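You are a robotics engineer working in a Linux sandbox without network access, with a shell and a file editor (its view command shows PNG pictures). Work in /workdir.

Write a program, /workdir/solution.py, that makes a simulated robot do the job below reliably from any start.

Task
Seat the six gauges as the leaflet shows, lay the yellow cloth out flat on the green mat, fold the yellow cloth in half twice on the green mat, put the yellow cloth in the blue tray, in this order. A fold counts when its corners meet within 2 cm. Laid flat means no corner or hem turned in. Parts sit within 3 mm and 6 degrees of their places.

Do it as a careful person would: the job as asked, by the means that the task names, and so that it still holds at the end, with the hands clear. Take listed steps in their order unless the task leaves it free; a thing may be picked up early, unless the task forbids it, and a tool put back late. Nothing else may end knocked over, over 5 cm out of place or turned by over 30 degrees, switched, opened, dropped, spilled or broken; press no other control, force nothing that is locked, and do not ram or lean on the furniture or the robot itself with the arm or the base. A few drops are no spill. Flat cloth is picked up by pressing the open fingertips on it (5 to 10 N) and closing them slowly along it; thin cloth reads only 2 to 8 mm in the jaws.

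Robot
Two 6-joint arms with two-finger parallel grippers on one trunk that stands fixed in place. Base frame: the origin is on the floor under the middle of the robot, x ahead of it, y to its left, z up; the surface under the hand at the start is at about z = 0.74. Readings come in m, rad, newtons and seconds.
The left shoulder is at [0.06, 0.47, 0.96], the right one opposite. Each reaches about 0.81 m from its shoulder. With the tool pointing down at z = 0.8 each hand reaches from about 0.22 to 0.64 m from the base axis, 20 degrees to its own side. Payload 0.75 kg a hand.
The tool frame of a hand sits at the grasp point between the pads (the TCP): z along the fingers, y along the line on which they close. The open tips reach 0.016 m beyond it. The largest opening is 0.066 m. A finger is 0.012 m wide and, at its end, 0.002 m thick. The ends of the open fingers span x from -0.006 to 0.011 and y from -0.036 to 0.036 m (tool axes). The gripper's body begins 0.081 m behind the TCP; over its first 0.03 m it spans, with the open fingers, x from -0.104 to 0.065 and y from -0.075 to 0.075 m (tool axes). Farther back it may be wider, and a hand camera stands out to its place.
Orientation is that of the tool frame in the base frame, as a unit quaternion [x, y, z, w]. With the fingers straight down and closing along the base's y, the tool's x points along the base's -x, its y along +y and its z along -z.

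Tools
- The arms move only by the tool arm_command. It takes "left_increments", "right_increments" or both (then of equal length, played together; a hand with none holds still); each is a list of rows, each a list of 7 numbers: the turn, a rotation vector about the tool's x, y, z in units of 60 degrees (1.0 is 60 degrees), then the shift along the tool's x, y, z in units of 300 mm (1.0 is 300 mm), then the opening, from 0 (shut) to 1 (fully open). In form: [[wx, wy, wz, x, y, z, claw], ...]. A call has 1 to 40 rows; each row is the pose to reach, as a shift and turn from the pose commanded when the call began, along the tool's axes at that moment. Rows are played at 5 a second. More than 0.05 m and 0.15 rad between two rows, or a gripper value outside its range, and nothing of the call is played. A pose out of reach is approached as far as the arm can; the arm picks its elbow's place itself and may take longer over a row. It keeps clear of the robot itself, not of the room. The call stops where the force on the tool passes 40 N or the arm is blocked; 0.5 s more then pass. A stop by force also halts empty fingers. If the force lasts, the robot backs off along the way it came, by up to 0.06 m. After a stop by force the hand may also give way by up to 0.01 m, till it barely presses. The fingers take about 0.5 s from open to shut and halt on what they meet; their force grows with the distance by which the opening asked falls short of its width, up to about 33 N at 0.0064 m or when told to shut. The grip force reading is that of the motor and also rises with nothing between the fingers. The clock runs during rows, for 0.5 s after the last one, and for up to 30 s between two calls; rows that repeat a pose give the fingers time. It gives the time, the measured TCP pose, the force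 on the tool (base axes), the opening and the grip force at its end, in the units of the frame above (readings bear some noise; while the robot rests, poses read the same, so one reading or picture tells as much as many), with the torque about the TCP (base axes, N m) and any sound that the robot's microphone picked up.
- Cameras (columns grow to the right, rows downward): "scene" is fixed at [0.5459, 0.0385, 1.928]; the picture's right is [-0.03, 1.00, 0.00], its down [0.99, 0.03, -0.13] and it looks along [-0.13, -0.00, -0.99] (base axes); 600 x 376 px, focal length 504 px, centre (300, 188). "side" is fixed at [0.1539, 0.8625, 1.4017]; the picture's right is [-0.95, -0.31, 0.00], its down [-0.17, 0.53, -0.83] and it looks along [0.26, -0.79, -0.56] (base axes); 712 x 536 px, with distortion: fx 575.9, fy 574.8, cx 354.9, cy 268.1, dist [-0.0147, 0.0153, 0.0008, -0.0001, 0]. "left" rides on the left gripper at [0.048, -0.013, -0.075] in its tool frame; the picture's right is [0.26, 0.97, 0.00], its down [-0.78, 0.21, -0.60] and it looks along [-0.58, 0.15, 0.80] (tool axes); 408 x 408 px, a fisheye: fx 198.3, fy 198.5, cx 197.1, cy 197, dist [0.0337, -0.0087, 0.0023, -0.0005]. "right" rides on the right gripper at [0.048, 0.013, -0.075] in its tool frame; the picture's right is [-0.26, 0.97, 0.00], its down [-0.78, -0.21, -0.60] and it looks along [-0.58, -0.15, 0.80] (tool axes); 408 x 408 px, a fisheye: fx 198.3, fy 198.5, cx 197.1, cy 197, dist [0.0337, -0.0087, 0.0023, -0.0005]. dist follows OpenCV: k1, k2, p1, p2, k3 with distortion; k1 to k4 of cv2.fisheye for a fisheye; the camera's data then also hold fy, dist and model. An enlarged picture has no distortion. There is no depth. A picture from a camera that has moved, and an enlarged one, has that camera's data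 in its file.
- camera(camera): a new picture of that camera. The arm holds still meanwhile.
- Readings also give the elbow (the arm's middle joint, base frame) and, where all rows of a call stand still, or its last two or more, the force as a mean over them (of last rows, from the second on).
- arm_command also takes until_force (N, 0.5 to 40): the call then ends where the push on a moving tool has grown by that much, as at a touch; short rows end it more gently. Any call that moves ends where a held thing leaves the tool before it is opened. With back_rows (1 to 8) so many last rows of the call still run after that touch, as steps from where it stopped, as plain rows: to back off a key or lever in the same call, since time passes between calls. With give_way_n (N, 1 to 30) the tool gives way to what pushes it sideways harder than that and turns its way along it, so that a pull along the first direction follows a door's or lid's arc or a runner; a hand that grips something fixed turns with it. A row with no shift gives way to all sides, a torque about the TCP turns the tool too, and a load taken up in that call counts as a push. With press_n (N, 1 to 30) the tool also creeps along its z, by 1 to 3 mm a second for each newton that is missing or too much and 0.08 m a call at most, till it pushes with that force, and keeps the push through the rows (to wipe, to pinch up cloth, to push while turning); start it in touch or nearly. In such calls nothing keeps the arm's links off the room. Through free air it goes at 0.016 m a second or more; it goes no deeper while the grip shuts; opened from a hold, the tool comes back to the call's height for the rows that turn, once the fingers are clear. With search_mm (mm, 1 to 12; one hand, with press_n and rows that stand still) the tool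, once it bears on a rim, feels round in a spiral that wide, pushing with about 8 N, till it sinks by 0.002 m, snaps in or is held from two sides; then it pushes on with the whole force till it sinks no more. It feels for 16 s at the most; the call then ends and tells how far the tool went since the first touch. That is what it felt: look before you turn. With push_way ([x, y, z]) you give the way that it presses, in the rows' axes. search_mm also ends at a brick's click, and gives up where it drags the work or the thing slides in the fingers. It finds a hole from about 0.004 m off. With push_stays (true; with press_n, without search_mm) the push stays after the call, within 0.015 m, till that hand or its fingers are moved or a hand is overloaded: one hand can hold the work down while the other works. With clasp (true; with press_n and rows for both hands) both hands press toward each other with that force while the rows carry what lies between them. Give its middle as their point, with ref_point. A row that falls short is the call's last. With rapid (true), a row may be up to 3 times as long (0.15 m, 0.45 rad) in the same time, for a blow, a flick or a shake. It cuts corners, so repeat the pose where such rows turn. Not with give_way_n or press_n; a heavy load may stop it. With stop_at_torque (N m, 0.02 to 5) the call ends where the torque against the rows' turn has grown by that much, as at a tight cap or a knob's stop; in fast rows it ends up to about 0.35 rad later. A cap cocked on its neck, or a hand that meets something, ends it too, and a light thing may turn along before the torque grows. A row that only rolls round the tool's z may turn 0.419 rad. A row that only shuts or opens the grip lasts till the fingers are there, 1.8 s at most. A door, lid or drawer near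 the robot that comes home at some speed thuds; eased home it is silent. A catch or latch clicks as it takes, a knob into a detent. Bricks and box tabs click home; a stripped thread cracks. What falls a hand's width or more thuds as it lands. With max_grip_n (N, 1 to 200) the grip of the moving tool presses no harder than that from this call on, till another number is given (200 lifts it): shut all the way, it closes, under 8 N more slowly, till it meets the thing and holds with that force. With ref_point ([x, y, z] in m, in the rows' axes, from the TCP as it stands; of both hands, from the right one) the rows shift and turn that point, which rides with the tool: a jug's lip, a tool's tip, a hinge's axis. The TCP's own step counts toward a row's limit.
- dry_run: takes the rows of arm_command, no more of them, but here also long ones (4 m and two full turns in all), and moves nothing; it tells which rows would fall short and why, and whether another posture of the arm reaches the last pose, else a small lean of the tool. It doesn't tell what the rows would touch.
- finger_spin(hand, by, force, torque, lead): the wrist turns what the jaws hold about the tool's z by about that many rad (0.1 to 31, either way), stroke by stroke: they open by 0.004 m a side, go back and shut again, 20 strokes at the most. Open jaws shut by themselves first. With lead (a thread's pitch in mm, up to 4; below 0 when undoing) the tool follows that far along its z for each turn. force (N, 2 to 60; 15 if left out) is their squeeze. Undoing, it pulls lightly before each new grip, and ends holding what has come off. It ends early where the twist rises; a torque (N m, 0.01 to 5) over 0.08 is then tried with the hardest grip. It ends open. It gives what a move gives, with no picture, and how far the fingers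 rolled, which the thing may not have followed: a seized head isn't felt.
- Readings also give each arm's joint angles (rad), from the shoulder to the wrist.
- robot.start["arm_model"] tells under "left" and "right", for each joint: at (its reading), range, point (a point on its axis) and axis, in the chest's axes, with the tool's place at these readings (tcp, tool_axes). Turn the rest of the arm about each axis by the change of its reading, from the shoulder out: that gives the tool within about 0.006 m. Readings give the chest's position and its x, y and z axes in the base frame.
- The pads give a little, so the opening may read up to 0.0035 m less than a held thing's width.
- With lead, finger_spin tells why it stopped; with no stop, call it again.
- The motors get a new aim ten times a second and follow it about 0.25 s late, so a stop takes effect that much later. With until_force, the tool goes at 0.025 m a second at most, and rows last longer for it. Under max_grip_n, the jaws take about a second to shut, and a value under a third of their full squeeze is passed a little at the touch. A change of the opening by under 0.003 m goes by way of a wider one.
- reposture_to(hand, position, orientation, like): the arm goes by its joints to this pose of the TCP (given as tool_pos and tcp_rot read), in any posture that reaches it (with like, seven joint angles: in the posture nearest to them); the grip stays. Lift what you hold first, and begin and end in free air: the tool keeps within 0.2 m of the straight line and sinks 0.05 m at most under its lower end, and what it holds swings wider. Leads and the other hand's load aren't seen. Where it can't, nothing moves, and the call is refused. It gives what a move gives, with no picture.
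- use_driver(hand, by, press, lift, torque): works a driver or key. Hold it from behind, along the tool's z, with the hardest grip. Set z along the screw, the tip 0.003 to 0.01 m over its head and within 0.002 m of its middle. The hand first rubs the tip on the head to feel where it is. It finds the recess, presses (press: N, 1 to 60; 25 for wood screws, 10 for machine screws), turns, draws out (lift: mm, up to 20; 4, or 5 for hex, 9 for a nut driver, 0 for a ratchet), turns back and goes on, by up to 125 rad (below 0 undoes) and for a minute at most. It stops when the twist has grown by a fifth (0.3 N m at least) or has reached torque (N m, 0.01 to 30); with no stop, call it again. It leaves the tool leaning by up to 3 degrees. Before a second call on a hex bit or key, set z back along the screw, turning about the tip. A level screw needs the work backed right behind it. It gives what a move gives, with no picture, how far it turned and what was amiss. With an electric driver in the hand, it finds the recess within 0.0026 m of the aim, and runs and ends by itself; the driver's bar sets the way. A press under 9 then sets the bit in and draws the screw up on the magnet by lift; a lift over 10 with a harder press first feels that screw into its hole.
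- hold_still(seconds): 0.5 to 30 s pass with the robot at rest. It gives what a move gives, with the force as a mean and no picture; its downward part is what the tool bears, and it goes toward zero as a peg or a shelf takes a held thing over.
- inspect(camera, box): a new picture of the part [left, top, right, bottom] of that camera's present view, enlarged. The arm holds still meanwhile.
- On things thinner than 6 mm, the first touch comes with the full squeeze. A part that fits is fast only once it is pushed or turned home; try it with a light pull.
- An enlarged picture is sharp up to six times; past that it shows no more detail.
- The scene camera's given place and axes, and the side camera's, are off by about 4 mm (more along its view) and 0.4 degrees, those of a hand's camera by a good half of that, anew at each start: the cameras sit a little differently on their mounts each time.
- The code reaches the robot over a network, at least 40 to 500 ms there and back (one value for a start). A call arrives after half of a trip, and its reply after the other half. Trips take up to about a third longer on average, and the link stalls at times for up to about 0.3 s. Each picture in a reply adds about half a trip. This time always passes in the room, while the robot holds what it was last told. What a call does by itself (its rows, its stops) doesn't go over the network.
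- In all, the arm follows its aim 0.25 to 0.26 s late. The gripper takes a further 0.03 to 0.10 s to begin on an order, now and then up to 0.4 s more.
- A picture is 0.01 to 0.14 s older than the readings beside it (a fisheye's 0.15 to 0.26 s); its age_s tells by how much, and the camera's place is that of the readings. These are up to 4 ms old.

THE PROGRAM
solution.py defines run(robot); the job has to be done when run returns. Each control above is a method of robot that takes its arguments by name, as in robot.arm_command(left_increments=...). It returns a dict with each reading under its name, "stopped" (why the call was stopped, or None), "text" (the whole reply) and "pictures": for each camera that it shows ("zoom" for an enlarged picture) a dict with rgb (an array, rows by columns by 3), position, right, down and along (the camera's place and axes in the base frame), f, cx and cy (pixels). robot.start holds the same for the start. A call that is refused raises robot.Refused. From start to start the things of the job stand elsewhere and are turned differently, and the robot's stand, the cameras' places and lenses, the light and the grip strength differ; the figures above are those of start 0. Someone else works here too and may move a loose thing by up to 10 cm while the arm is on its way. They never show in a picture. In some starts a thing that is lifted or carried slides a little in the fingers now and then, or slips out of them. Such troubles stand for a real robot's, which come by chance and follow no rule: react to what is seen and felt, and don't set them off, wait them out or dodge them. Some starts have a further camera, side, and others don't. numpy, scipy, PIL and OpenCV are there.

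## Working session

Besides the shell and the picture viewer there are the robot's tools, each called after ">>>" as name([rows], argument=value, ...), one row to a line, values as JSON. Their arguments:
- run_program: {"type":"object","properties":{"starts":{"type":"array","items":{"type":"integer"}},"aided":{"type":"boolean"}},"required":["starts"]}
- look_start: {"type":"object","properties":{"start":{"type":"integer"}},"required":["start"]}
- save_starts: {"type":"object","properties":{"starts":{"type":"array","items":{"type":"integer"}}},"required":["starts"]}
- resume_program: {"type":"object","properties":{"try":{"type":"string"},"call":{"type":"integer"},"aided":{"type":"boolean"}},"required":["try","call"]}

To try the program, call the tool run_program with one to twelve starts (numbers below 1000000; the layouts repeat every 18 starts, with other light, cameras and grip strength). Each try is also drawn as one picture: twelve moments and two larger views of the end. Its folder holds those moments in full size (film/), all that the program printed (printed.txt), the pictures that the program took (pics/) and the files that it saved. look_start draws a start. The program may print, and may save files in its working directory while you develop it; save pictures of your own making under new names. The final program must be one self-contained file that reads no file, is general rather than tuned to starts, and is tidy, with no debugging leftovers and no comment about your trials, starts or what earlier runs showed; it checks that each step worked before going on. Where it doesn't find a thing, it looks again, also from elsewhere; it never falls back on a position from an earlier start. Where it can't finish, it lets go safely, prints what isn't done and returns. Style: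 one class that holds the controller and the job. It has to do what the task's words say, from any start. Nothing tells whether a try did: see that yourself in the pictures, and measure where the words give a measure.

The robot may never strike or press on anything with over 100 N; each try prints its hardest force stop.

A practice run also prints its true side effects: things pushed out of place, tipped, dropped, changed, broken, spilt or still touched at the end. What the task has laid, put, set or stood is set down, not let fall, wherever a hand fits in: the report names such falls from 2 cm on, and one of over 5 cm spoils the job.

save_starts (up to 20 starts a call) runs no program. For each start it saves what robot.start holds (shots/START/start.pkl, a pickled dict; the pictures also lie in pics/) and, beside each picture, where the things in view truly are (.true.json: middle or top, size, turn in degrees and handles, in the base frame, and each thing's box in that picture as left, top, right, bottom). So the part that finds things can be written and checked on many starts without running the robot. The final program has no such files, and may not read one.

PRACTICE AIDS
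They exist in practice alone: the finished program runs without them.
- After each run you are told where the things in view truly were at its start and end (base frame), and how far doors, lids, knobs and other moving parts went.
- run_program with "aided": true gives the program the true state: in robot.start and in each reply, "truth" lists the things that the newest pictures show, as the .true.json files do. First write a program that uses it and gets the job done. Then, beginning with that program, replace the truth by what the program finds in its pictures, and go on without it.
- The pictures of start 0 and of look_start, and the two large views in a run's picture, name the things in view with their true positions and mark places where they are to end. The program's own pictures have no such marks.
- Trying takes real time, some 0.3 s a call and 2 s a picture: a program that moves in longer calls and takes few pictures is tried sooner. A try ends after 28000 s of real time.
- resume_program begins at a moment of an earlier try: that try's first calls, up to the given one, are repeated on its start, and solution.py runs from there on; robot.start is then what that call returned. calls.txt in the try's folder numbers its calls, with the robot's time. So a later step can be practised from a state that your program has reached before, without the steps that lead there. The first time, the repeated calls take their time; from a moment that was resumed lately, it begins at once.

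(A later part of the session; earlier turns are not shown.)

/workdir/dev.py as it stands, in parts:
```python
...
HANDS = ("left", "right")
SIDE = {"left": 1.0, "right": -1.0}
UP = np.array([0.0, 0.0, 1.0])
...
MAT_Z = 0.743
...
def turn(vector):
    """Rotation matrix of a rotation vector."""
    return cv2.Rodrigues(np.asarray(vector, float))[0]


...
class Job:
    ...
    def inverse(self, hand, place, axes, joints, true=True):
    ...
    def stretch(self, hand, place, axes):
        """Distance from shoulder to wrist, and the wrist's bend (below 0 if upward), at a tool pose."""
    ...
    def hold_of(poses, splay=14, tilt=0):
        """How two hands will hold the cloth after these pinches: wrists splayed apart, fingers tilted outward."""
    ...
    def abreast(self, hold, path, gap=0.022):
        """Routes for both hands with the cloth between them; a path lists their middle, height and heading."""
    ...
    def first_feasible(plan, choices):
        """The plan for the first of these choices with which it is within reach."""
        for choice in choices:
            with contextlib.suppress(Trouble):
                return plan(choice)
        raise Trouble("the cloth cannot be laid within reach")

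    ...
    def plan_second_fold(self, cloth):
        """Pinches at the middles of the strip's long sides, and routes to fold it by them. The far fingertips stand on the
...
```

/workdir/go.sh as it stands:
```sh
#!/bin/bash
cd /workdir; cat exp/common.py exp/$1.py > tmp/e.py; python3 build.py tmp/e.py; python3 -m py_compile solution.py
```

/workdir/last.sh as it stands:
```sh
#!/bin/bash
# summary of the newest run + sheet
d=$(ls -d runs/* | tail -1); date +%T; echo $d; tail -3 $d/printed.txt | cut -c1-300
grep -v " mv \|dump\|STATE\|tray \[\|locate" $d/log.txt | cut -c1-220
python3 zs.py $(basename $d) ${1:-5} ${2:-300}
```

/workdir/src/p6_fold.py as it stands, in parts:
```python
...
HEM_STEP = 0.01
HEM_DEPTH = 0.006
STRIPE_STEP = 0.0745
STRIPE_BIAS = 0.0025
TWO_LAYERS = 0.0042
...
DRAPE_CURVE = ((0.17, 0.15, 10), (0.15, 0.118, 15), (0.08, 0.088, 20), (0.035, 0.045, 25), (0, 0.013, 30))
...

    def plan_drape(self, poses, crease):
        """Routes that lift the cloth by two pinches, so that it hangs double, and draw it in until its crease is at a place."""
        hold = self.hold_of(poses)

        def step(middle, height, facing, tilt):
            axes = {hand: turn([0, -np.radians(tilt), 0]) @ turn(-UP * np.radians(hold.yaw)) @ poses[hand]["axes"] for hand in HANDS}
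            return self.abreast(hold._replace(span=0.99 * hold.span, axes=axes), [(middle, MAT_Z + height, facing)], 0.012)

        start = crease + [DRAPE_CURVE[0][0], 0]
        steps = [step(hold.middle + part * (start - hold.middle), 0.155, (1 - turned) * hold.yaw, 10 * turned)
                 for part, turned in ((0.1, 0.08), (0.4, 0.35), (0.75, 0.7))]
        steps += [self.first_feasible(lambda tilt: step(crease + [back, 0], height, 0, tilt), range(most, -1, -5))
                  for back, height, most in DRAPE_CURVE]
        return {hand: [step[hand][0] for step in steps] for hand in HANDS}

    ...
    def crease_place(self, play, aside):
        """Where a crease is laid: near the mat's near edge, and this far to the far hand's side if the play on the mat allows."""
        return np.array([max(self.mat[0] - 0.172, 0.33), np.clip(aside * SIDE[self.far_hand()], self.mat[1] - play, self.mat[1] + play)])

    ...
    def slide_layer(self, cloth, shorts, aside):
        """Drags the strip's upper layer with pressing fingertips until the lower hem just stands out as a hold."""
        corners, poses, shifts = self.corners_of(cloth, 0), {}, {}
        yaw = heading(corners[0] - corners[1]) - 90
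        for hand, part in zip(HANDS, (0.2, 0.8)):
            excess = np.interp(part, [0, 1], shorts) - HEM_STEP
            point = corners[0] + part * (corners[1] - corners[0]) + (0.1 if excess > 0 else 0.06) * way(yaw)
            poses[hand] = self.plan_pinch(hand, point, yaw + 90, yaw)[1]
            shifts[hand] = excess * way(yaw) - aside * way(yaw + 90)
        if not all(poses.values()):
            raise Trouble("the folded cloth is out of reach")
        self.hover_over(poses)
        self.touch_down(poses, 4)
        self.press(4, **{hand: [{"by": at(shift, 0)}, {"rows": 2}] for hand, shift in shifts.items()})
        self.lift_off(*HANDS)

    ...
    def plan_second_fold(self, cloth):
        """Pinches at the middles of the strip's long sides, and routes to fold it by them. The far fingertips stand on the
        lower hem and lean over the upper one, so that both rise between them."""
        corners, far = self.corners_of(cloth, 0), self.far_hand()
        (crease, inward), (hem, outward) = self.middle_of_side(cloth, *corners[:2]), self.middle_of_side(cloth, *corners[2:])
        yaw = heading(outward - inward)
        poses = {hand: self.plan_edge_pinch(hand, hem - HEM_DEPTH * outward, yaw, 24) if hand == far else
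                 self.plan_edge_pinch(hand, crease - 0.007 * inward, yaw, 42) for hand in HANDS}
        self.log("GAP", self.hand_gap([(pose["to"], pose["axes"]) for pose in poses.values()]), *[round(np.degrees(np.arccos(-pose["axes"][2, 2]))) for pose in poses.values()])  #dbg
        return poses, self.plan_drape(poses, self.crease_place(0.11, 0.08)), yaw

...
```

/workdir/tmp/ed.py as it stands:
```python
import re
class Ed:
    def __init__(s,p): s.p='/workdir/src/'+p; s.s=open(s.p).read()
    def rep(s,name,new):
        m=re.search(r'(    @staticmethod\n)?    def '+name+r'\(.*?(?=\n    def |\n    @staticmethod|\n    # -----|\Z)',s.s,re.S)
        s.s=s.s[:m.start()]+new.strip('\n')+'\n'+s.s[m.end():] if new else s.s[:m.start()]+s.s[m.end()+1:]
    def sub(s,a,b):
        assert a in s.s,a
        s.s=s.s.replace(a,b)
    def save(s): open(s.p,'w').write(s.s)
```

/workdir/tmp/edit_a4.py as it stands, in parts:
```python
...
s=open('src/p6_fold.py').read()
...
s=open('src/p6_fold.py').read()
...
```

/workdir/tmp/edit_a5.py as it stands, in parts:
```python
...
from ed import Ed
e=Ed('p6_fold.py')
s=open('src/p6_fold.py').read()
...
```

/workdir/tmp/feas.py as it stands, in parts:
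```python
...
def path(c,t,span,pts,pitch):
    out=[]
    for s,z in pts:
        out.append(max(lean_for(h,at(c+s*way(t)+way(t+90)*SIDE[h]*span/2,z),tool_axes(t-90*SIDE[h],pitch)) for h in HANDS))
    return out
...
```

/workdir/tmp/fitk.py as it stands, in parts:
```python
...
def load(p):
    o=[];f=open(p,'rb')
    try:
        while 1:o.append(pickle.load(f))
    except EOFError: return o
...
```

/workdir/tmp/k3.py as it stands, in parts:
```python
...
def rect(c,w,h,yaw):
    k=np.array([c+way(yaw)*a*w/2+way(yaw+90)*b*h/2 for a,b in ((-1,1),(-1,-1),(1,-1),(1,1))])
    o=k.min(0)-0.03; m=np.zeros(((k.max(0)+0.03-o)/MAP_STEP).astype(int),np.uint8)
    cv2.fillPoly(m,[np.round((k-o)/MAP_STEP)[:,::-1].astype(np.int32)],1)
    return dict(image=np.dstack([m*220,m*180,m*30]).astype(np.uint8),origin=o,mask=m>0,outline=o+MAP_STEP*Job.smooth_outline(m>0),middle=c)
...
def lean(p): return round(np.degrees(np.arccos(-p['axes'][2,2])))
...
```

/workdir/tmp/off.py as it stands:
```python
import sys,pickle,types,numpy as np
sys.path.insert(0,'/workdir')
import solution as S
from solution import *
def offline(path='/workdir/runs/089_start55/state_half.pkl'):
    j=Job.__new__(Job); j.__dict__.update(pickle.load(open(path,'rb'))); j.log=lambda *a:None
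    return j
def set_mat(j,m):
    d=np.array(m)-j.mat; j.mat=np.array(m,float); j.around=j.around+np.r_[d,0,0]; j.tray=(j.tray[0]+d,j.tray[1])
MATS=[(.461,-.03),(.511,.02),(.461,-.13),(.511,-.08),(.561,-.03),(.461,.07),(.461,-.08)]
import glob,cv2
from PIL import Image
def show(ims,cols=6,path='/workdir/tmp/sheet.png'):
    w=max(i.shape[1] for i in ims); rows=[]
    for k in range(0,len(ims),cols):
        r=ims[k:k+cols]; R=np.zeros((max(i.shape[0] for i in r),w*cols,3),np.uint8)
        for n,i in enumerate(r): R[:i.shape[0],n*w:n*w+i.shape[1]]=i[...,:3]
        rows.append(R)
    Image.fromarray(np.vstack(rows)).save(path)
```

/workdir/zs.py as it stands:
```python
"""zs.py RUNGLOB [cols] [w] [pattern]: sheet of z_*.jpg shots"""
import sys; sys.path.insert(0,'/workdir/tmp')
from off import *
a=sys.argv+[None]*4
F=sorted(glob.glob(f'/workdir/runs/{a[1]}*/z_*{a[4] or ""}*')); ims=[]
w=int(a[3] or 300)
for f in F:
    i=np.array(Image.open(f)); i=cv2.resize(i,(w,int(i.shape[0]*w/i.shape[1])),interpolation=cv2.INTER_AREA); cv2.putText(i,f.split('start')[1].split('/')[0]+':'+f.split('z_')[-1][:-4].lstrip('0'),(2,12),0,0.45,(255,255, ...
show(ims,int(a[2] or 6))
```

```bash
cd /workdir; cat tmp/k3.py; sed -n '340,347p' runs/122_start55/calls.txt; sed -n '/def gripper_shape/,/def tips_to/p' src/p3_room.py;  sed -n '/def hover_over/,/def pinch(/p;/def let_go/,/def trail/p' src/p5_cloth.py
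```

```text
import sys; sys.path.insert(0,'/workdir/tmp')
from off import *
def rect(c,w,h,yaw):
    k=np.array([c+way(yaw)*a*w/2+way(yaw+90)*b*h/2 for a,b in ((-1,1),(-1,-1),(1,-1),(1,1))])
    o=k.min(0)-0.03; m=np.zeros(((k.max(0)+0.03-o)/MAP_STEP).astype(int),np.uint8)
    cv2.fillPoly(m,[np.round((k-o)/MAP_STEP)[:,::-1].astype(np.int32)],1)
    return dict(image=np.dstack([m*220,m*180,m*30]).astype(np.uint8),origin=o,mask=m>0,outline=o+MAP_STEP*Job.smooth_outline(m>0),middle=c)
class Done(Exception): pass
def lean(p): return round(np.degrees(np.arccos(-p['axes'][2,2])))
if __name__=='__main__':
  for m in MATS+[(.511,-.03)]:
    j=offline('/workdir/runs/115_start55/state_half0.pkl'); set_mat(j,m); L=[]; j.log=lambda *a: a[0]=='GAP' and L.append((round(a[1]*1e3),)+a[2:])
    j.pinch_half_line=lambda *a:None; j.drape=lambda r:L.append([lean(r[h][-1]) for h in HANDS])
    for err in ((0,0,0),(0.012,0.01,5),(-0.01,-0.01,-5)):
        L.clear()
        try:
            j.fold_once(rect(j.lane(0.0)+err[:2],.3,.3,err[2]))
            c=rect(j.crease_place(0.038,0.08)+[0.075-0.015,0]+err[:2],.15,.3,err[2])
            poses,r,yaw=j.plan_second_fold(c)
            L.append([round(1e3*j.hand_gap([(r[h][i]['to'],r[h][i]['axes']) for h in HANDS])) for i in range(8)]); L.append([[lean(p) for p in r[h]] for h in HANDS])
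        except Trouble as t: L.append(str(t))
        print(m,*L)
340 603.9 s arm_command
341 604.1 s camera
342 604.4 s inspect
343 604.6 s inspect
344 604.9 s camera
345 609.0 s arm_command
346 609.1 s camera
347 609.6 s camera
    def gripper_shape(opening):
        """Points on the gripper's outside, in tool axes."""
        def block(x, y, z, counts):
            return list(itertools.product(*(np.linspace(*span, count) for span, count in zip((x, y, z), counts))))

        points = (block((-0.035, 0.035), (-0.075, 0.075), (-0.072, -0.105), (5, 9, 2))
                  + block((0.03, 0.062), (-0.025, 0.025), (-0.066, -0.09), (3, 4, 2))
                  + block((-0.11, -0.03), (-0.025, 0.025), (-0.095, -0.14), (5, 3, 2))
                  + block((-0.035, 0.035), (-0.035, 0.035), (-0.12, -0.22), (3, 3, 4)))
        for z in np.linspace(TIP_LENGTH, -0.065, 9):
            flare = min(1.0, (TIP_LENGTH - z) / 0.061)
            for side in (-1, 1):
                points += block((-0.005 - 0.018 * flare, 0.009 + 0.018 * flare),
                                (side * opening / 2, side * (opening / 2 + 0.003 + 0.027 * flare)), (z, z), (4, 3, 1))
        return np.array(points)

    def clearance(self, place, axes, opening, posts):
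        """The least gap between the gripper and upright posts, each given as (x, y, radius, top)."""
        points, posts = place + self.gripper_shape(opening) @ axes.T, np.reshape(posts, (-1, 4))
        posts = posts[length(posts[:, :2] - place[:2]) < 0.25]
        points = points[points[:, 2] < posts[:, 3].max(initial=0) + 0.03]
        beside = length(points[:, None, :2] - posts[:, :2]) - posts[:, 2]
        above = points[:, 2:] - posts[:, 3]
        return np.where((beside > 0) & (above > 0), np.hypot(beside, above), np.maximum(beside, above)).min(initial=0.03)

    def hand_gap(self, poses):
        """The least gap between the two grippers at these poses."""
        one, other = (place + self.gripper_shape(0.05)[::2] @ axes.T for place, axes in poses)
        return length(one[:, None] - other).min()

    @staticmethod
    def tips_to(point, axes, **more):
    def hover_over(self, poses):
        """Brings the fingertips of one or both hands to just above their poses. Returns each hand's picture from there."""
        self.move(**{hand: [dict(pose, to=at(pose["to"], 0.9)), {"by": UP * (pose["to"][2] - 0.865)}] for hand, pose in poses.items()})
        pictures = {hand: self.locate(hand) for hand in poses}
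        for hand in poses:
            self.trim(hand)
        return pictures

    def press(self, force, **routes):
        """Moves hands while they press downward."""
        down = unit(sum(-UP @ self.goal[hand][1] for hand in routes))
        self.move(pace=0.005, rest=0, options={"press_n": force, "push_way": down.tolist()}, **routes)

    def touch_down(self, poses, force=6.5):
        """Presses hovering fingertips on the cloth."""
        self.move(pace=0.012, **{hand: {"to": pose["to"] + UP * 0.005} for hand, pose in poses.items()})
        self.press(force, **{hand: {"rows": 5} for hand in poses})

    def jaws(self, hands, opening, force=200, rows=1):
        """Brings the jaws to an opening; cloth that shifts between them may stop a call on the way."""
        for _ in range(4):
            with contextlib.suppress(Trouble):
                self.move(rest=2, options={"max_grip_n": force}, **{hand: {"claw": opening / MAX_OPENING, "rows": rows} for hand in hands})
                return
            rows = 2
        self.claw.update({hand: opening / MAX_OPENING for hand in hands})

    def lift_off(self, *hands, by=0.025):
        """Raises hands that have pressed on the bench, and takes up the height that the pressing has left them at."""
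        with contextlib.suppress(Trouble):
            self.move(pace=0.012, **{hand: {"by": UP * by} for hand in hands})
        for hand in hands:
            self.aim[hand] = self.aim[hand][0] + UP * (self.pose(hand)[0] - self.goal[hand][0]), self.aim[hand][1]

    def gather(self, hands, force):
        """Closes pressing fingertips along the cloth and lifts it a little. It is held lightly, because
        a hard squeeze leaves kinks."""
        self.trace_tips("pre", hands)  #dbg
        self.jaws(hands, GATHERED, rows=6)
        self.jaws(hands, 0, force)
        self.lift_off(*hands)
        self.log("PINCH", *[f"{h[0]}{self.opening(h) * 1e3:.1f}mm/{self.reading[h + '_finger_force']:.0f}N" for h in hands])  #dbg
        self.trace_tips("pin", hands)  #dbg

    def pinch(self, poses, force, attempts=3):
    def let_go(self, *hands):
        """Opens the hands and draws them off; shutting them then tells whether cloth has come along."""
        for claw in (0.5, 1.0, 1.0):
            axes = {hand: self.goal[hand][1] for hand in hands}
            self.jaws(hands, 0.016)
            self.move(rest=2, **{hand: {"claw": claw, "by": axes[hand][:, 1] * axes[hand][2, 1] * claw * 0.045, "rows": 3} for hand in hands})
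            self.move(pace=0.014, rest=0, **{hand: [{"by": -0.017 * axes[hand][:, 2]}, {"by": UP * 0.055}] for hand in hands})
            self.jaws(hands, 0)
            hands = [hand for hand in hands if self.opening(hand) > HELD_CLOTH]
            if not hands:
                return
            self.log("HOOKED", hands)  #dbg
            self.move(pace=0.02, **{hand: {"by": -UP * 0.06} for hand in hands})

    def trail(self, hand):
```

```bash
cd /workdir; cat > tmp/edit1.py <<'EOF'
import sys; sys.path.insert(0,'tmp')
from ed import Ed
e=Ed('p6_fold.py')
e.rep('plan_drape','''    def plan_drape(self, poses, crease, drag=0.0):
        """Routes that lift the cloth by two pinches, so that it hangs double, and draw it in until its crease is at a place."""
        hold = self.hold_of(poses)

        def step(middle, height, facing, most_tilt, gap=0.03):
            def plan(leans):
                tilt, splay = np.radians(leans)
                axes = {hand: turn([0, -tilt, 0]) @ turn([-splay * SIDE[hand], 0, 0]) @ turn(-UP * np.radians(hold.yaw)) @ poses[hand]["axes"]
                        for hand in HANDS}
                return self.abreast(hold._replace(span=0.99 * hold.span, axes=axes), [(middle, MAT_Z + height, facing)], gap)

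            return self.first_feasible(plan, itertools.product(np.arange(most_tilt, -1, -5), range(0, 13, 2)))

        start = crease + [DRAPE_CURVE[0][0] + drag, 0]
        steps = [step(hold.middle + part * (start - hold.middle), 0.155, (1 - turned) * hold.yaw, 10 * turned)
                 for part, turned in ((0.1, 0.08), (0.4, 0.35), (0.75, 0.7))]
        steps += [step(crease + [back * (1 + drag / DRAPE_CURVE[0][0]), 0], height, 0, tilt) for back, height, tilt in DRAPE_CURVE]
        return {hand: [step[hand][0] for step in steps] for hand in HANDS}
''')
e.sub("self.plan_drape(poses, self.crease_place(0.11, 0.08)), yaw","self.plan_drape(poses, self.crease_place(0.11, 0.08), 0.03), yaw")
e.sub("excess = np.interp(part, [0, 1], shorts) - HEM_STEP\n","excess = np.interp(part, [0, 1], shorts) - HEM_STEP\n            excess += SPRING_BACK * np.sign(excess)\n")
e.sub("HEM_DEPTH = 0.006\n","HEM_DEPTH = 0.006\nSPRING_BACK = 0.004\n")
e.save()
EOF
python3 tmp/edit1.py; python3 build.py; python3 tmp/k3.py 2>&1 | cut -c1-260
```

```text
(0.461, -0.03) [32, 18] (21, 42, 24) [40, 40, 32, 46, 35, 32, 33, 32] [[46, 46, 44, 44, 46, 45, 35, 29], [20, 20, 25, 26, 26, 28, 29, 28]]
(0.461, -0.03) [33, 18] (21, 42, 24) [40, 37, 38, 46, 35, 32, 33, 32] [[46, 46, 44, 44, 46, 45, 34, 29], [20, 21, 23, 27, 26, 28, 29, 28]]
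(0.461, -0.03) [33, 18] (21, 42, 24) [40, 40, 33, 46, 35, 32, 33, 32] [[46, 46, 44, 44, 46, 45, 35, 29], [20, 20, 24, 26, 26, 28, 29, 28]]
(0.511, 0.02) [19, 31] (21, 24, 42) [40, 38, 31, 53, 31, 34, 33, 30] [[20, 21, 25, 27, 28, 28, 29, 30], [46, 46, 44, 45, 44, 45, 35, 28]]
(0.511, 0.02) [19, 27] (21, 24, 42) [40, 38, 32, 53, 31, 34, 34, 30] [[20, 21, 26, 27, 28, 28, 29, 30], [46, 46, 44, 45, 44, 45, 36, 28]]
(0.511, 0.02) [19, 32] (21, 24, 42) [40, 38, 38, 53, 31, 34, 33, 30] [[20, 21, 24, 27, 28, 28, 29, 30], [46, 46, 44, 45, 44, 46, 35, 28]]
(0.461, -0.13) [29, 16] (21, 42, 24) [40, 40, 31, 52, 34, 40, 37, 33] [[46, 46, 44, 45, 45, 48, 37, 29], [20, 20, 24, 26, 26, 28, 29, 33]]
(0.461, -0.13) [33, 16] (21, 42, 24) [39, 39, 31, 58, 33, 39, 34, 32] [[46, 46, 43, 47, 44, 47, 37, 30], [20, 20, 25, 26, 26, 28, 30, 34]]
(0.461, -0.13) [26, 16] (21, 42, 24) [40, 40, 32, 46, 35, 32, 33, 32] [[46, 46, 44, 44, 46, 45, 35, 29], [20, 20, 24, 26, 26, 28, 29, 28]]
(0.511, -0.08) [29, 17] (21, 42, 24) [40, 40, 31, 53, 31, 34, 33, 30] [[46, 46, 44, 45, 44, 45, 35, 28], [20, 20, 25, 27, 28, 28, 29, 30]]
(0.511, -0.08) [30, 16] (21, 42, 24) [40, 36, 32, 59, 30, 40, 38, 32] [[46, 46, 44, 47, 43, 48, 38, 29], [20, 21, 26, 27, 28, 28, 29, 34]]
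(0.511, -0.08) [23, 17] (21, 42, 24) [40, 40, 32, 53, 31, 34, 34, 30] [[46, 46, 44, 45, 44, 45, 36, 28], [20, 20, 24, 27, 28, 28, 29, 30]]
(0.561, -0.03) [23, 18] (21, 42, 24) [35, 36, 36, 76, 53, 40, 32, 30] [[48, 48, 44, 59, 48, 49, 40, 30], [24, 26, 32, 33, 32, 28, 30, 37]]
(0.561, -0.03) [25, 18] (21, 42, 24) [34, 32, 36, 78, 59, 40, 37, 34] [[50, 48, 44, 60, 50, 48, 43, 33], [26, 29, 33, 33, 32, 28, 30, 34]]
(0.561, -0.03) [24, 18] (21, 42, 24) [36, 40, 38, 76, 53, 40, 32, 30] [[46, 48, 44, 59, 48, 49, 40, 30], [21, 24, 31, 33, 32, 28, 30, 37]]
(0.461, 0.07) [17, 33] (21, 24, 42) [40, 40, 32, 46, 35, 32, 33, 32] [[20, 20, 24, 26, 26, 28, 29, 28], [46, 46, 44, 44, 46, 45, 35, 29]]
(0.461, 0.07) [17, 33] (21, 24, 42) [40, 40, 32, 46, 35, 32, 33, 32] [[20, 20, 24, 26, 26, 28, 29, 28], [46, 46, 44, 44, 46, 45, 35, 29]]
(0.461, 0.07) [17, 33] (21, 24, 42) [40, 40, 36, 46, 35, 32, 33, 32] [[20, 20, 23, 27, 26, 28, 29, 28], [46, 46, 43, 44, 46, 45, 34, 29]]
(0.461, -0.08) [33, 17] (21, 42, 24) [40, 40, 32, 46, 35, 32, 33, 32] [[46, 46, 44, 44, 46, 45, 35, 29], [20, 20, 24, 26, 26, 28, 29, 28]]
(0.461, -0.08) [33, 17] (21, 42, 24) [40, 40, 32, 51, 34, 40, 37, 34] [[46, 46, 44, 45, 45, 48, 37, 29], [20, 20, 25, 26, 26, 28, 29, 33]]
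(0.461, -0.08) [32, 17] (21, 42, 24) [40, 40, 33, 46, 35, 32, 33, 32] [[46, 46, 44, 44, 46, 45, 35, 29], [20, 20, 24, 26, 26, 28, 29, 28]]
(0.511, -0.03) [33, 18] (21, 42, 24) [40, 39, 31, 53, 31, 34, 33, 30] [[46, 46, 44, 45, 44, 45, 35, 28], [20, 21, 25, 27, 28, 28, 29, 30]]
(0.511, -0.03) [33, 18] (21, 42, 24) [40, 36, 31, 53, 31, 34, 33, 30] [[46, 46, 44, 45, 44, 46, 35, 28], [20, 22, 26, 27, 28, 28, 29, 30]]
(0.511, -0.03) [33, 18] (21, 42, 24) [40, 40, 32, 53, 31, 34, 34, 30] [[46, 46, 44, 45, 44, 45, 36, 28], [20, 20, 25, 27, 28, 28, 29, 30]]
```

```bash
cd /workdir; echo '{"state":"122_start55/state_half2.pkl","half":1}' > tmp/variant.json; ./go.sh e55
```

```text
(no output)
```

>>> resume_program(try="122_start55", call=344, aided=true)

```text
start 55: the program crashed; ended at 631 s after 20 calls; force stops 0; side effects: gauge cloth is still touched; picture: runs/123_start55/film.png
truly, at the start (base frame, m): green plug gauge middle [0.341, 0.231, 0.778], turned -74.0 degrees; orange plug gauge middle [0.33, 0.326, 0.778], turned -102.0 degrees; blue plug gauge middle [0.43, 0.564, 0.778], turned 67.0 degrees; black plug gauge middle [0.47, 0.445, 0.778], turned -1.0 degrees; small ring gauge middle [0.372, 0.417, 0.748], turned -155.0 degrees; large ring gauge middle [0.526, 0.507, 0.75], turned 5.0 degrees; yellow cloth middle [0.414, -0.378, 0.759], its own corners [[0.354, -0.329, 0.765], [0.393, -0.428, 0.742], [0.354, -0.422, 0.741], [0.449, -0.274, 0.741]], 19% lying open; green mat top [0.511, 0.02, 0.743], turned 90.0 degrees; cloth tray top [0.636, -0.315, 0.744], turned -90.0 degrees; gauge stand middle [0.586, 0.355, 0.762], turned -90.0 degrees; blue tray middle [0.636, -0.315, 0.755], turned -90.0 degrees
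truly, at the end (base frame, m): green plug gauge middle [0.614, 0.43, 0.792], turned 6.0 degrees; orange plug gauge middle [0.615, 0.382, 0.792], turned -141.0 degrees; blue plug gauge middle [0.616, 0.331, 0.792], turned 80.0 degrees; black plug gauge middle [0.617, 0.279, 0.792], turned -47.0 degrees; small ring gauge middle [0.56, 0.4, 0.778], turned -152.0 degrees; large ring gauge middle [0.561, 0.308, 0.78], turned -27.0 degrees; yellow cloth middle [0.431, 0.062, 0.762], its own corners [[0.5, 0.1, 0.75], [0.501, 0.115, 0.76], [0.502, 0.14, 0.748], [0.486, 0.133, 0.744]], 24% lying open; green mat top [0.511, 0.02, 0.743], turned 90.0 degrees; cloth tray top [0.636, -0.315, 0.744], turned -90.0 degrees; gauge stand middle [0.585, 0.353, 0.762], turned -89.0 degrees; blue tray middle [0.636, -0.315, 0.755], turned -90.0 degrees
Traceback (most recent call last):
  File "solution.py", line 2026, in run
    j.fold_again(c)
    ~~~~~~~~~~~~^^^
  File "solution.py", line 1872, in fold_again
    self.drape(routes)
    ~~~~~~~~~~^^^^^^^^
  File "solution.py", line 1795, in drape
    self.move(pace=0.02, **{hand: route[4:] for hand, route in routes.items()})
    ~~~~~~~~~^^^^^^^^^^^^^^^^^^^^^^^^^^^^^^^^^^^^^^^^^^^^^^^^^^^^^^^^^^^^^^^^^^
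  File "solution.py", line 316, in move
    self.play(aims, rest, options or {})
    ~~~~~~~~~^^^^^^^^^^^^^^^^^^^^^^^^^^^
  File "solution.py", line 347, in play
    raise Trouble(self.reading["stopped"] or "a pose is out of reach")
<run_path>.Trouble: a pose is out of reach
```

```bash
cd /workdir; ./last.sh 7 270 | grep -v " stripe "
```

```text
09:44:31
runs/123_start55
  File "solution.py", line 347, in play
    raise Trouble(self.reading["stopped"] or "a pose is out of reach")
<run_path>.Trouble: a pose is out of reach
[c2 t605 w1] CLOTH h area 0.4935 rect [155.4 300.4] 0 mid [-0.1054 0.0406]
[c2 t605 w1] TRUE 0.51 0.76 gaps [ 5. 293. 291. 291. 289. 9.] z [17. 14. 2. 3.]
[c4 t605 w2] K half 0.51 [-45, -109, 17] [-48, -107, 14] [-30, 183, 2] [-39, 182, 3]
[c4 t605 w2] [0.2932 0.1475 0.2971 0.1494] [0.0005 0.0018 0.0132 0.0042]
[c4 t605 w2] OFFSETS [6. 7. 8. 5.] [6.9 6.1] 9.021e-14
[c4 t605 w2] GAP 0.02053 24 42
[c7 t610 w6] hem depth 6
[c7 t610 w6] recentre left [ 0.0056 -1.5 ]
[c7 t610 w6] recentre right [ 0. -4.5]
[c14 t622 w30] PINCH l2.3mm/12N r2.3mm/11N
[c17 t622 w33] K pinched 0.39 [-56, -87, 6] [-55, -93, 16] [-19, 156, 1] [-29, 150, 4]
[c19 t628 w46] K hanging 0.11 [68, 81, 32] [63, 87, 28] [22, 120, 16] [6, 101, 15]
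```

View /workdir/tmp/sheet.png

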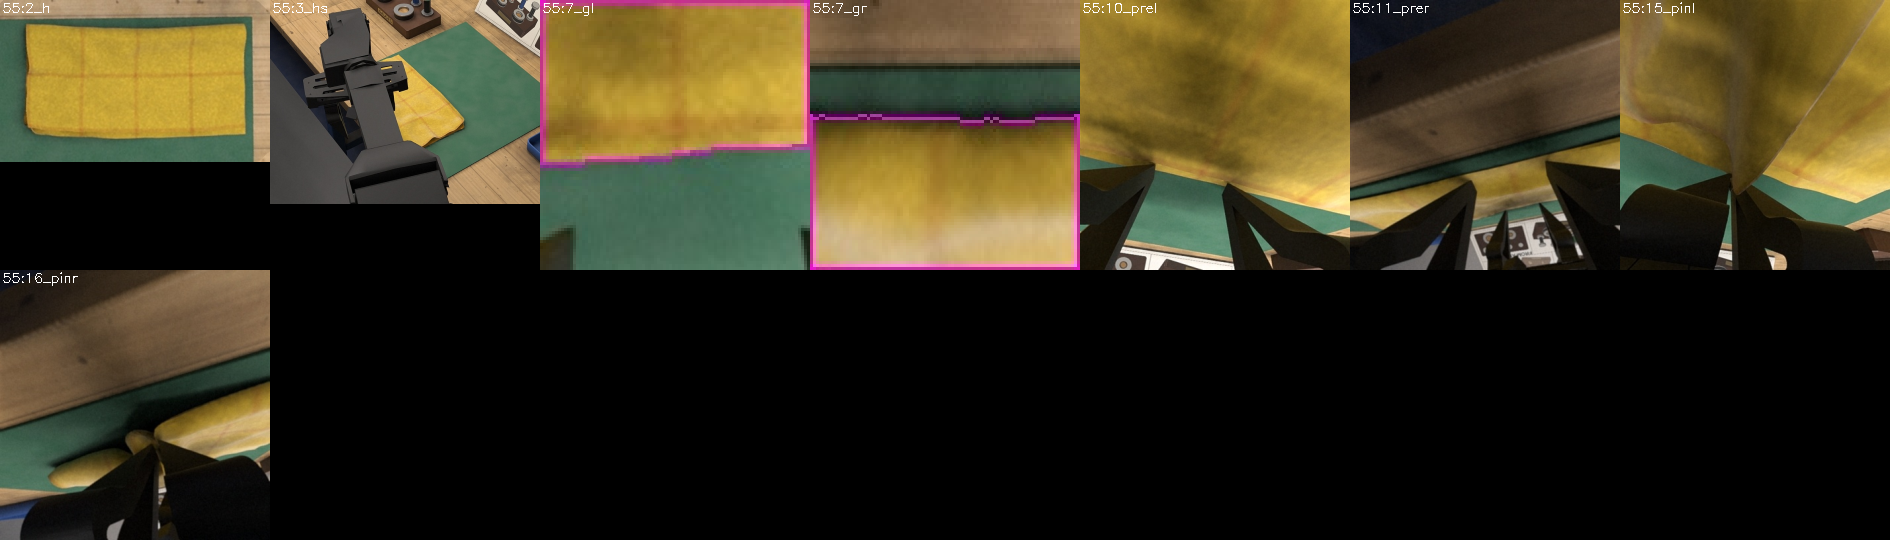

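```bash
cd /workdir; tail -n 3 runs/123_start55/log.txt | cut -c1-700; sed -n '/def stretch/,/def plan(/p' src/p1_arm.py | head -60
```

```text
[c18 t628 w46] mv 24 l:[0.528,0.142,0.907] e[-2.9,-1.3,-0.8] F[-18,15,-2] w2.3 g11.1 r:[0.534,0.007,0.901] e[-0.1,2.7,-4.3] F[-24,-14,0] w2.3 g10.6
[c19 t628 w46] K hanging 0.11 [68, 81, 32] [63, 87, 28] [22, 120, 16] [6, 101, 15]
[c20 t631 w54] mv 15 l:[0.373,0.141,0.806] e[44.0,-2.5,35.9] F[9,-14,-6] w2.3 g11.2 r:[0.377,0.007,0.803] e[42.6,-1.3,31.8] F[2,2,2] w2.3 g11.3 left hand out of reach, approached as far as the arm can: row 11 (row 11: joint 6 at its end (1 is at the shoulder); short by 0.006 m and 0.017 rad)
    def stretch(self, hand, place, axes):
        """Distance from shoulder to wrist, and the wrist's bend (below 0 if upward), at a tool pose."""
        wrist = place - WRIST_LENGTH * axes[:, 2] - self.chain[hand]["point"][1]
        distance = length(wrist)
        slope = np.arcsin(wrist[2] / distance) - np.arccos(min(1.0, distance / 0.606))
        forearm = np.r_[np.cos(slope) * unit(wrist[:2]), np.sin(slope)]
        under = np.r_[np.sin(slope) * unit(wrist[:2]), -np.cos(slope)]
        return distance, np.copysign(np.arccos(np.clip(forearm @ axes[:, 2], -1, 1)), under @ axes[:, 2])

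    def bearing(self, hand, place):
        return heading(np.asarray(place)[:2] - self.chain[hand]["point"][1][:2])

    def least_pitch(self, hand, place, yaw, limit=0.555, most=80):
        """The smallest lean with which a place is in easy reach, or None."""
        for pitch in range(most + 1):
            distance, bend = self.stretch(hand, place, tool_axes(yaw, pitch))
            if distance < limit and 0.4 < bend < 2.0:
                return pitch
        return None

    def easy_axes(self, hand, place, yaw=None, pitch=0):
        """A comfortable tool orientation for a place."""
        yaw = self.bearing(hand, place) if yaw is None else yaw
        least = self.least_pitch(hand, place, yaw)
        least = 45 if least is None else least
        while pitch > least and self.stretch(hand, place, tool_axes(yaw, pitch))[1] < 0.4:
            pitch -= 2
        return tool_axes(yaw, max(pitch, least))

    def plan(self, routes, pace):
```

View /workdir/runs/123_start55/film.png

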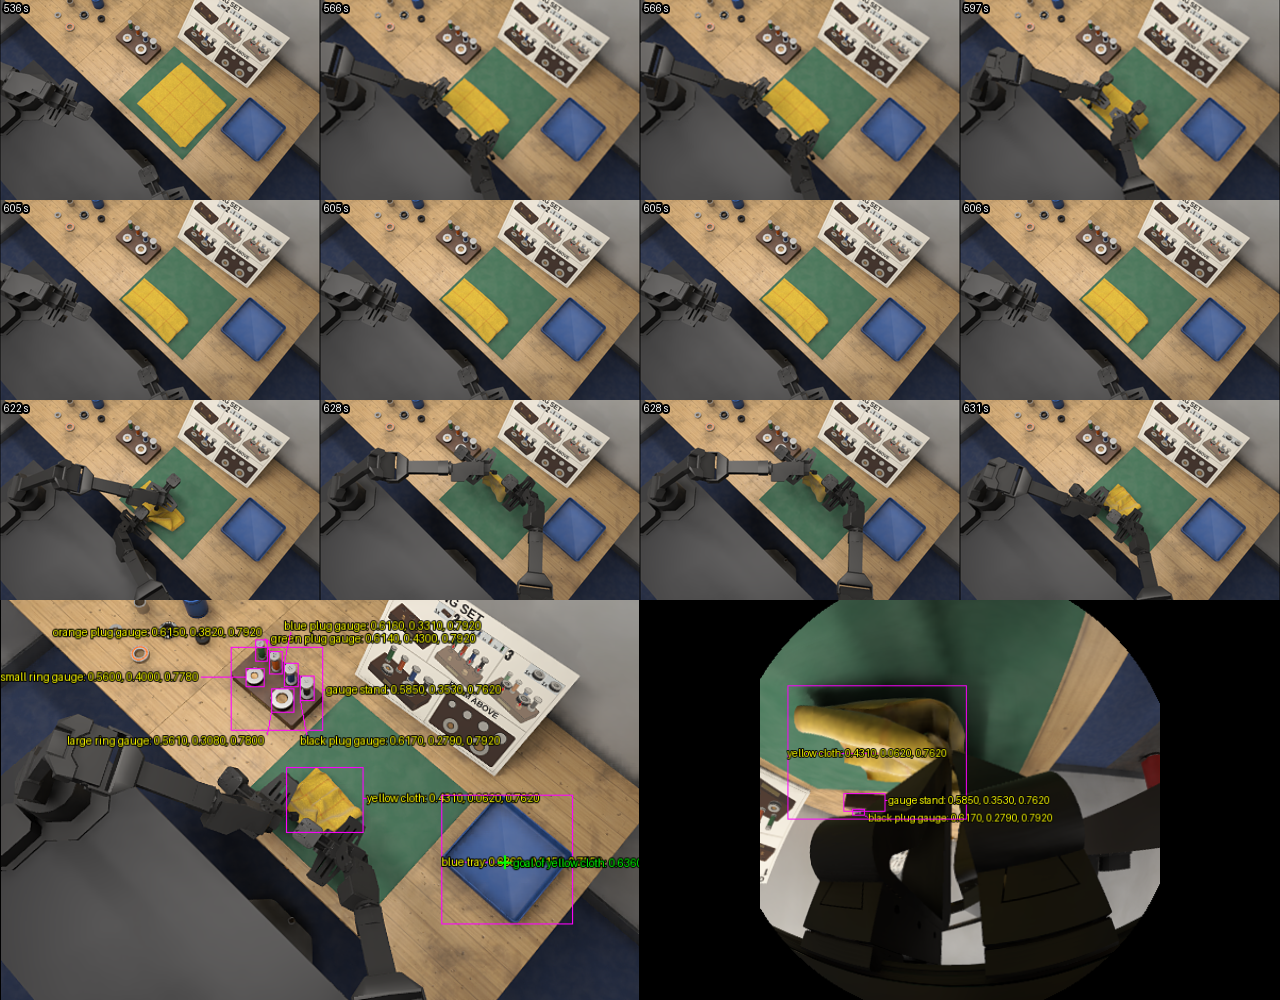

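```bash
cd /workdir; sed -n '/def fold_again/,/def put_away/p' tmp/p6_flip_version.py; grep -n "FLIP\|STRADDLE" tmp/p6_flip_version.py | head -4; for r in 10[0-9] 11[0-2]; do for d in runs/${r}_*; do echo "== $d"; grep -h " K \| PINCH" $d/log.txt | cut -c1-130 | tail -n 5; done; done
```

```text
    def fold_again(self, cloth):
        """Takes both hem corners at one end of the strip, and turns them over onto those at the other end."""
        hand, corners = self.folding_hand(), self.corners_of(cloth, 0)
        side, yaw = SIDE[hand], heading(corners[0] - corners[1]) - 90
        start, end = corners[:2] if hand == "left" else corners[1::-1]
        pose = self.plan_straddle(hand, start, yaw - 45 * side)
        start, end = start + STRADDLE_DEPTH * way(yaw - 45 * side), end + 0.015 * way(yaw + 45 * side)
        route = [self.within_reach(hand, at(start + part * (end - start), MAT_Z + height),
                                   turn(UP * np.pi / 2 * side * turned) @ pose["axes"], LONG_REACH)
                 for part, height, turned in TURN_OVER_CURVE]
        self.pinch({hand: pose}, LIGHT_GRIP)
        self.move(pace=0.02, **{hand: route})
        self.check_hold(hand)
        self.let_go(hand)

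    def put_away(self, cloth):
2:STRADDLE_DEPTH = 0.025
55:        point = at(corner + STRADDLE_DEPTH * way(inward), MAT_Z)
76:        start, end = start + STRADDLE_DEPTH * way(yaw - 45 * side), end + 0.015 * way(yaw + 45 * side)
== runs/100_start55
[c10 t620 w23] PINCH r4.6mm/4N
[c25 t647 w67] K tray 0.23 [45, -404, 7] [51, -408, 2] [50, -417, 21] [56, -413, 15]
== runs/101_start55
== runs/102_start55
== runs/103_start55
== runs/104_start55
[c10 t586 w17] PINCH l2.6mm/3N
[c20 t603 w39] K quarter 0.36 [-149, -146, 1] [-147, -147, 2] [-153, -148, 18] [-155, 126, 11]
== runs/105_start55
[c11 t589 w23] PINCH l2.6mm/3N
[c21 t606 w44] K quarter 0.26 [-147, -148, 1] [-146, -150, 2] [-142, -151, 16] [-146, -120, 8]
== runs/106_start55
[c10 t586 w18] PINCH l2.6mm/3N
[c20 t602 w43] K quarter 0.25 [-148, -148, 1] [-146, -152, 2] [-148, -160, 25] [-159, -153, 12]
== runs/107_start55
== runs/108_start55
[c21 t605 w50] K quarter 0.24 [-151, -145, 1] [-154, -143, 1] [-147, -154, 33] [-152, -153, 18]
[c28 t622 w67] K patted 0.24 [-151, -145, 1] [-153, -143, 2] [-148, -157, 25] [-152, -149, 13]
[c36 t641 w94] PINCH r5.9mm/4N
[c51 t664 w141] K tray 0.17 [49, -411, 2] [50, -415, 2] [49, -427, 36] [52, -418, 23]
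[c58 t682 w162] K traypat 0.19 [60, -417, 2] [63, -420, 2] [55, -422, 14] [66, -420, 11]
== runs/109_start55
[c11 t588 w20] PINCH l4.3mm/2N
[c16 t594 w34] K down 0.23 [-152, -145, 1] [-150, -147, 1] [-132, -130, 24] [-133, -131, 14]
== runs/110_start55
[c11 t586 w15] PINCH l4.0mm/2N
[c16 t592 w33] K down 0.22 [-150, -146, 1] [-148, -149, 2] [-146, -125, 25] [-144, -133, 6]
== runs/111_start55
[c10 t586 w20] PINCH r0.0mm/13N
[c20 t599 w44] PINCH r2.6mm/3N
[c32 t616 w93] PINCH l2.6mm/3N
[c35 t619 w104] K up 0.17 [-148, -12, 37] [-129, -30, 49] [-104, 38, 26] [-112, -8, 30]
[c39 t625 w116] K turned 0.13 [-194, 9, 38] [-209, -35, 49] [-159, -29, 6] [-201, -7, 22]
== runs/112_start55
[c58 t618 w130] K N 0.48 [-163, -179, 1] [-160, -163, 3] [-161, 93, 1] [-182, 74, 1]
[c68 t634 w165] K A 0.46 [-160, -179, 1] [-148, -163, 3] [-159, 91, 1] [-183, 71, 1]
[c71 t638 w175] K up 0.12 [-167, -26, 8] [-150, -41, 27] [-150, 3, 29] [-164, -32, 36]
[c74 t642 w189] K turned 0.11 [-177, 13, 4] [-197, -9, 20] [-163, -5, 19] [-189, 11, 28]
[c84 t657 w214] K q 0.26 [-165, 2, 1] [-152, 5, 10] [-141, 0, 1] [-133, 14, 2]
```

```bash
cd /workdir; ls runs/10[4-9]_start55/z_*{q,p,t}*.jpg runs/110_start55/z_*.jpg | tr '\n' ' '; python3 - <<'EOF'
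import cv2,glob,numpy as np
fs=[]
for r in ('104','105','106','108','109','110'):
    fs+=[f for f in sorted(glob.glob(f'/workdir/runs/{r}_start55/z_*.jpg')) if not any(s in f for s in ('_pre','_pin','_gl','_gr','_h.','_hs'))]
ims=[]
for f in fs:
    im=cv2.imread(f); s=270/max(im.shape[:2]); im=cv2.resize(im,None,fx=s,fy=s); t=np.zeros((270,270,3),np.uint8); t[:im.shape[0],:im.shape[1]]=im[:270,:270]
    cv2.putText(t,f.split('/')[-2][:3]+f.split('/')[-1][1:-4],(2,12),0,0.45,(255,255,255),1); ims.append(t)
while len(ims)%7: ims.append(np.zeros((270,270,3),np.uint8))
cv2.imwrite('/workdir/tmp/sheet2.png',np.vstack([np.hstack(ims[i:i+7]) for i in range(0,len(ims),7)]))
EOF
```

```text
runs/104_start55/z_0007_prel.jpg runs/104_start55/z_0011_pinl.jpg runs/104_start55/z_0019_q.jpg runs/105_start55/z_0007_prel.jpg runs/105_start55/z_0012_pinl.jpg runs/105_start55/z_0020_q.jpg runs/106_start55/z_0007_prel.jpg runs/106_start55/z_0011_pinl.jpg runs/106_start55/z_0019_q.jpg runs/108_start55/z_0007_prel.jpg runs/108_start55/z_0011_pinl.jpg runs/108_start55/z_0019_q.jpg runs/108_start55/z_0020_qs.jpg runs/108_start55/z_0026_qp.jpg runs/108_start55/z_0026_qp.jpg runs/108_start55/z_0027_qps.jpg runs/108_start55/z_0027_qps.jpg runs/108_start55/z_0033_prer.jpg runs/108_start55/z_0037_pinr.jpg runs/108_start55/z_0039_up.jpg runs/108_start55/z_0049_t.jpg runs/108_start55/z_0050_ts.jpg runs/108_start55/z_0056_tp.jpg runs/108_start55/z_0056_tp.jpg runs/108_start55/z_0057_tps.jpg runs/108_start55/z_0057_tps.jpg runs/109_start55/z_0007_prel.jpg runs/109_start55/z_0012_pinl.jpg runs/109_start55/z_0023_q.jpg runs/109_start55/z_0024_qs.jpg runs/110_start55/z_0007_prel.jpg runs/110_start55/z_0012_pinl.jpg runs/110_start55/z_0014_mid.jpg runs/110_start55/z_0023_q.jpg runs/110_start55/z_0024_qs.jpg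 
```

View /workdir/tmp/sheet2.png

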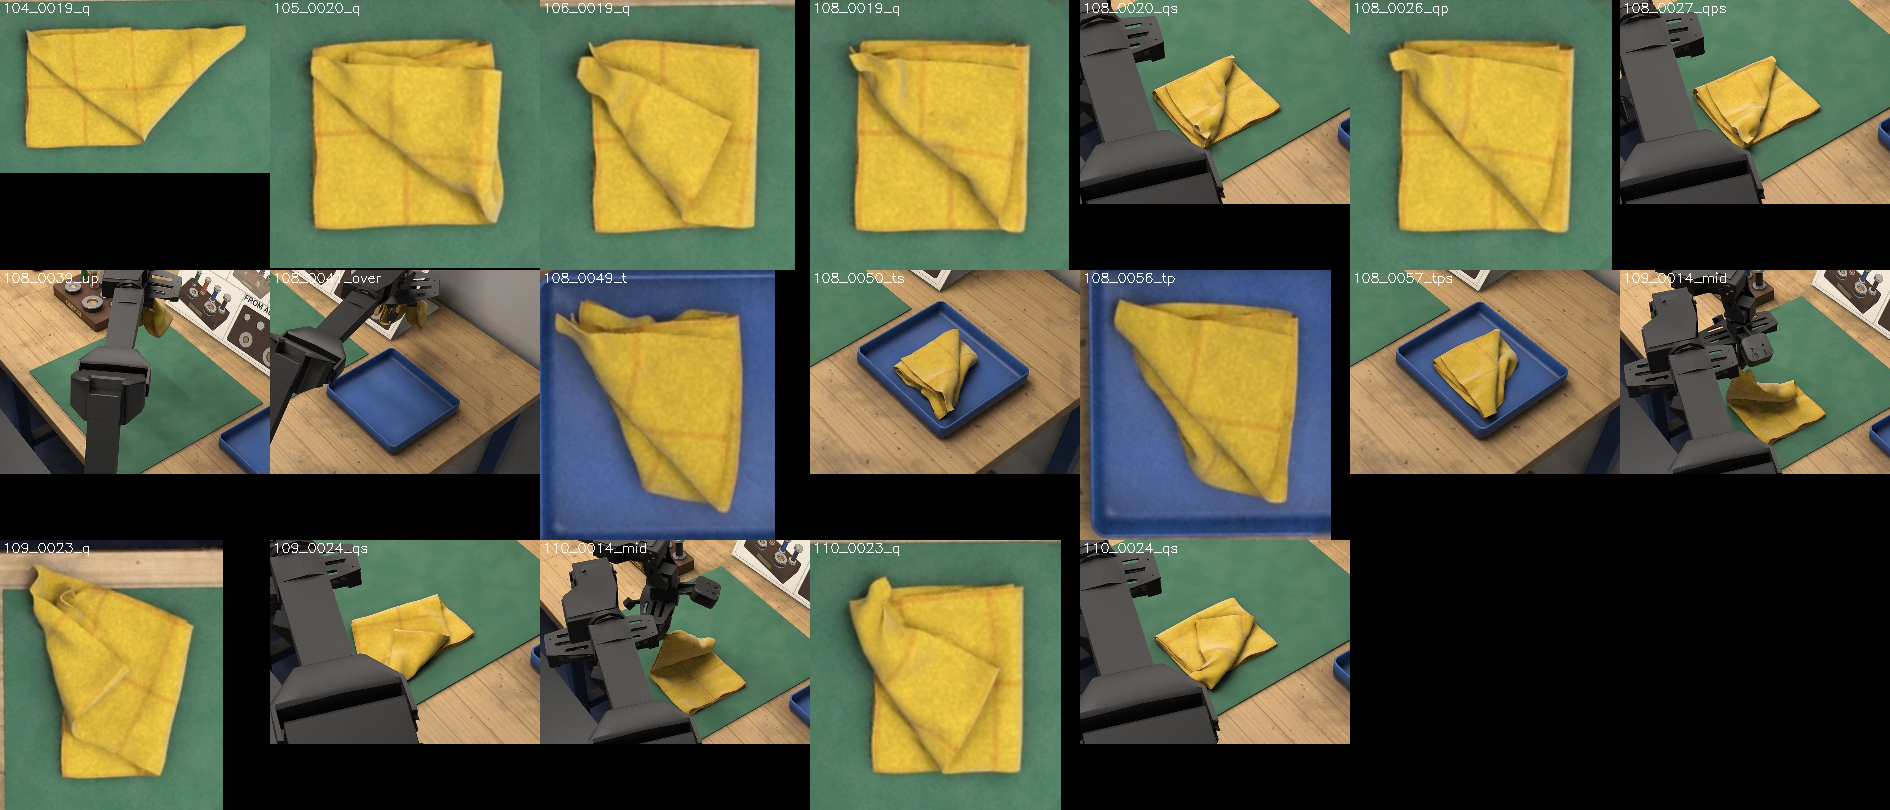

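```bash
cd /workdir; cat > tmp/k4.py <<'EOF'
import sys; sys.path.insert(0,'/workdir/tmp')
from k3 import *
j=offline('/workdir/runs/122_start55/state_half2.pkl'); j.log=lambda *a:None
print(j.chain['left'].keys()); print(j.chain['left'].get('range'))
c=rect(j.crease_place(0.038,0.08)+[0.075-0.015,0],.15,.3,0)
poses,r,yaw=j.plan_second_fold(c)
for h in HANDS:
    q=j.joints[h]
    for p in [poses[h]]+r[h]:
        for _ in range(3): q=j.inverse(h,p['to'],p['axes'],q)
        print(h,np.round(p['to'],3),lean(p),np.round(j.stretch(h,p['to'],p['axes']),3),np.round(q,2))
EOF
python3 tmp/k4.py; grep -n "PINCH_OPENING =\|GATHERED =\|TIP_CORNER =\|HELD_CLOTH =" src/*.py; python3 -c "
import pickle; s=pickle.load(open('/workdir/shots/1/start.pkl','rb')); print([x['range'] for x in s['arm_model']['left']['joints']] if 'joints' in s['arm_model']['left'] else s['arm_model']['left'])" | cut -c1-400
```

```text
dict_keys(['at', 'range', 'point', 'axis', 'tcp', 'axes'])
[[-3.05433  3.05433]
 [-1.81514  1.22173]
 [ 0.03491  3.10669]
 [-3.05433  3.05433]
 [-1.8326   2.19911]
 [-3.05433  3.05433]]
left [0.466 0.063 0.761] 24 [0.521 0.788] [ 0.88  0.88  1.25 -0.41  0.78  1.23]
left [0.477 0.073 0.914] 20 [0.552 1.209] [ 0.84  0.71  1.02 -0.25  1.21  1.1 ]
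left [0.508 0.103 0.914] 21 [0.564 1.305] [ 0.78  0.76  0.92 -0.29  1.31  1.47]
left [0.527 0.133 0.913] 25 [0.562 1.315] [ 0.75  0.76  0.94 -0.39  1.31  2.05]
left [0.53  0.144 0.908] 27 [0.563 1.354] [ 0.75  0.78  0.93 -0.42  1.35  2.56]
left [0.508 0.142 0.876] 28 [0.562 1.415] [ 0.79  0.84  0.95 -0.44  1.41  2.59]
left [0.425 0.142 0.846] 28 [0.501 1.233] [ 0.9   0.66  1.38 -0.46  1.22  2.81]
left [0.371 0.143 0.802] 29 [0.446 0.994] [ 1.01  0.6   1.68 -0.58  0.98  3.09]
left [0.33  0.143 0.77 ] 30 [0.433 0.98 ] [ 1.1   0.65  1.75 -0.6   0.96  3.24]
right [0.324 0.063 0.76 ] 42 [0.551 1.038] [ 1.31  1.04  1.07 -0.85  1.04  1.83]
right [0.34  0.056 0.911] 46 [0.535 1.083] [ 1.29  0.72  1.18 -0.85  1.08  1.58]
right [0.391 0.031 0.911] 46 [0.487 0.603] [ 1.11  0.56  1.48 -0.85  0.6   1.2 ]
right [0.467 0.009 0.911] 44 [0.499 0.396] [ 0.82  0.59  1.4   0.28  0.4  -0.48]
right [0.534 0.005 0.906] 45 [0.565 0.835] [ 0.63  0.85  0.93  0.68  0.85 -1.28]
right [0.51  0.005 0.874] 44 [0.537 0.647] [ 0.68  0.79  1.16  0.72  0.66 -1.39]
right [0.427 0.005 0.844] 45 [0.47  0.382] [ 0.79  0.65  1.56  1.06  0.39 -1.75]
right [0.375 0.007 0.802] 35 [0.465 0.396] [ 0.89  0.67  1.59  0.69  0.4  -1.36]
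right [0.334 0.009 0.771] 28 [0.461 0.395] [ 0.98  0.71  1.61  0.41  0.4  -1.03]
src/p0_head.py:29:TIP_CORNER = 0.008
src/p5_cloth.py:3:PINCH_OPENING = 0.05
src/p5_cloth.py:4:GATHERED = 0.0038
src/p5_cloth.py:8:HELD_CLOTH = 0.0009
{'at': [0.88174, 0.16354, 0.0, 1.42698, -0.0007, 1.56259, 0.88069], 'range': [[-3.05433, 3.05433], [-1.81514, 1.22173], [0.0, 0.0], [0.03491, 3.10669], [-3.05433, 3.05433], [-1.8326, 2.19911], [-3.05433, 3.05433]], 'point': [[0.06, 0.47, -0.048], [0.06, 0.47, 0.0], [0.06, 0.47, 0.0], [0.1284, 0.3869, 0.2863], [0.2556, 0.2326, 0.2823], [0.3191, 0.1554, 0.2804], [0.3184, 0.1564, 0.1756]], 'axis': [[
```

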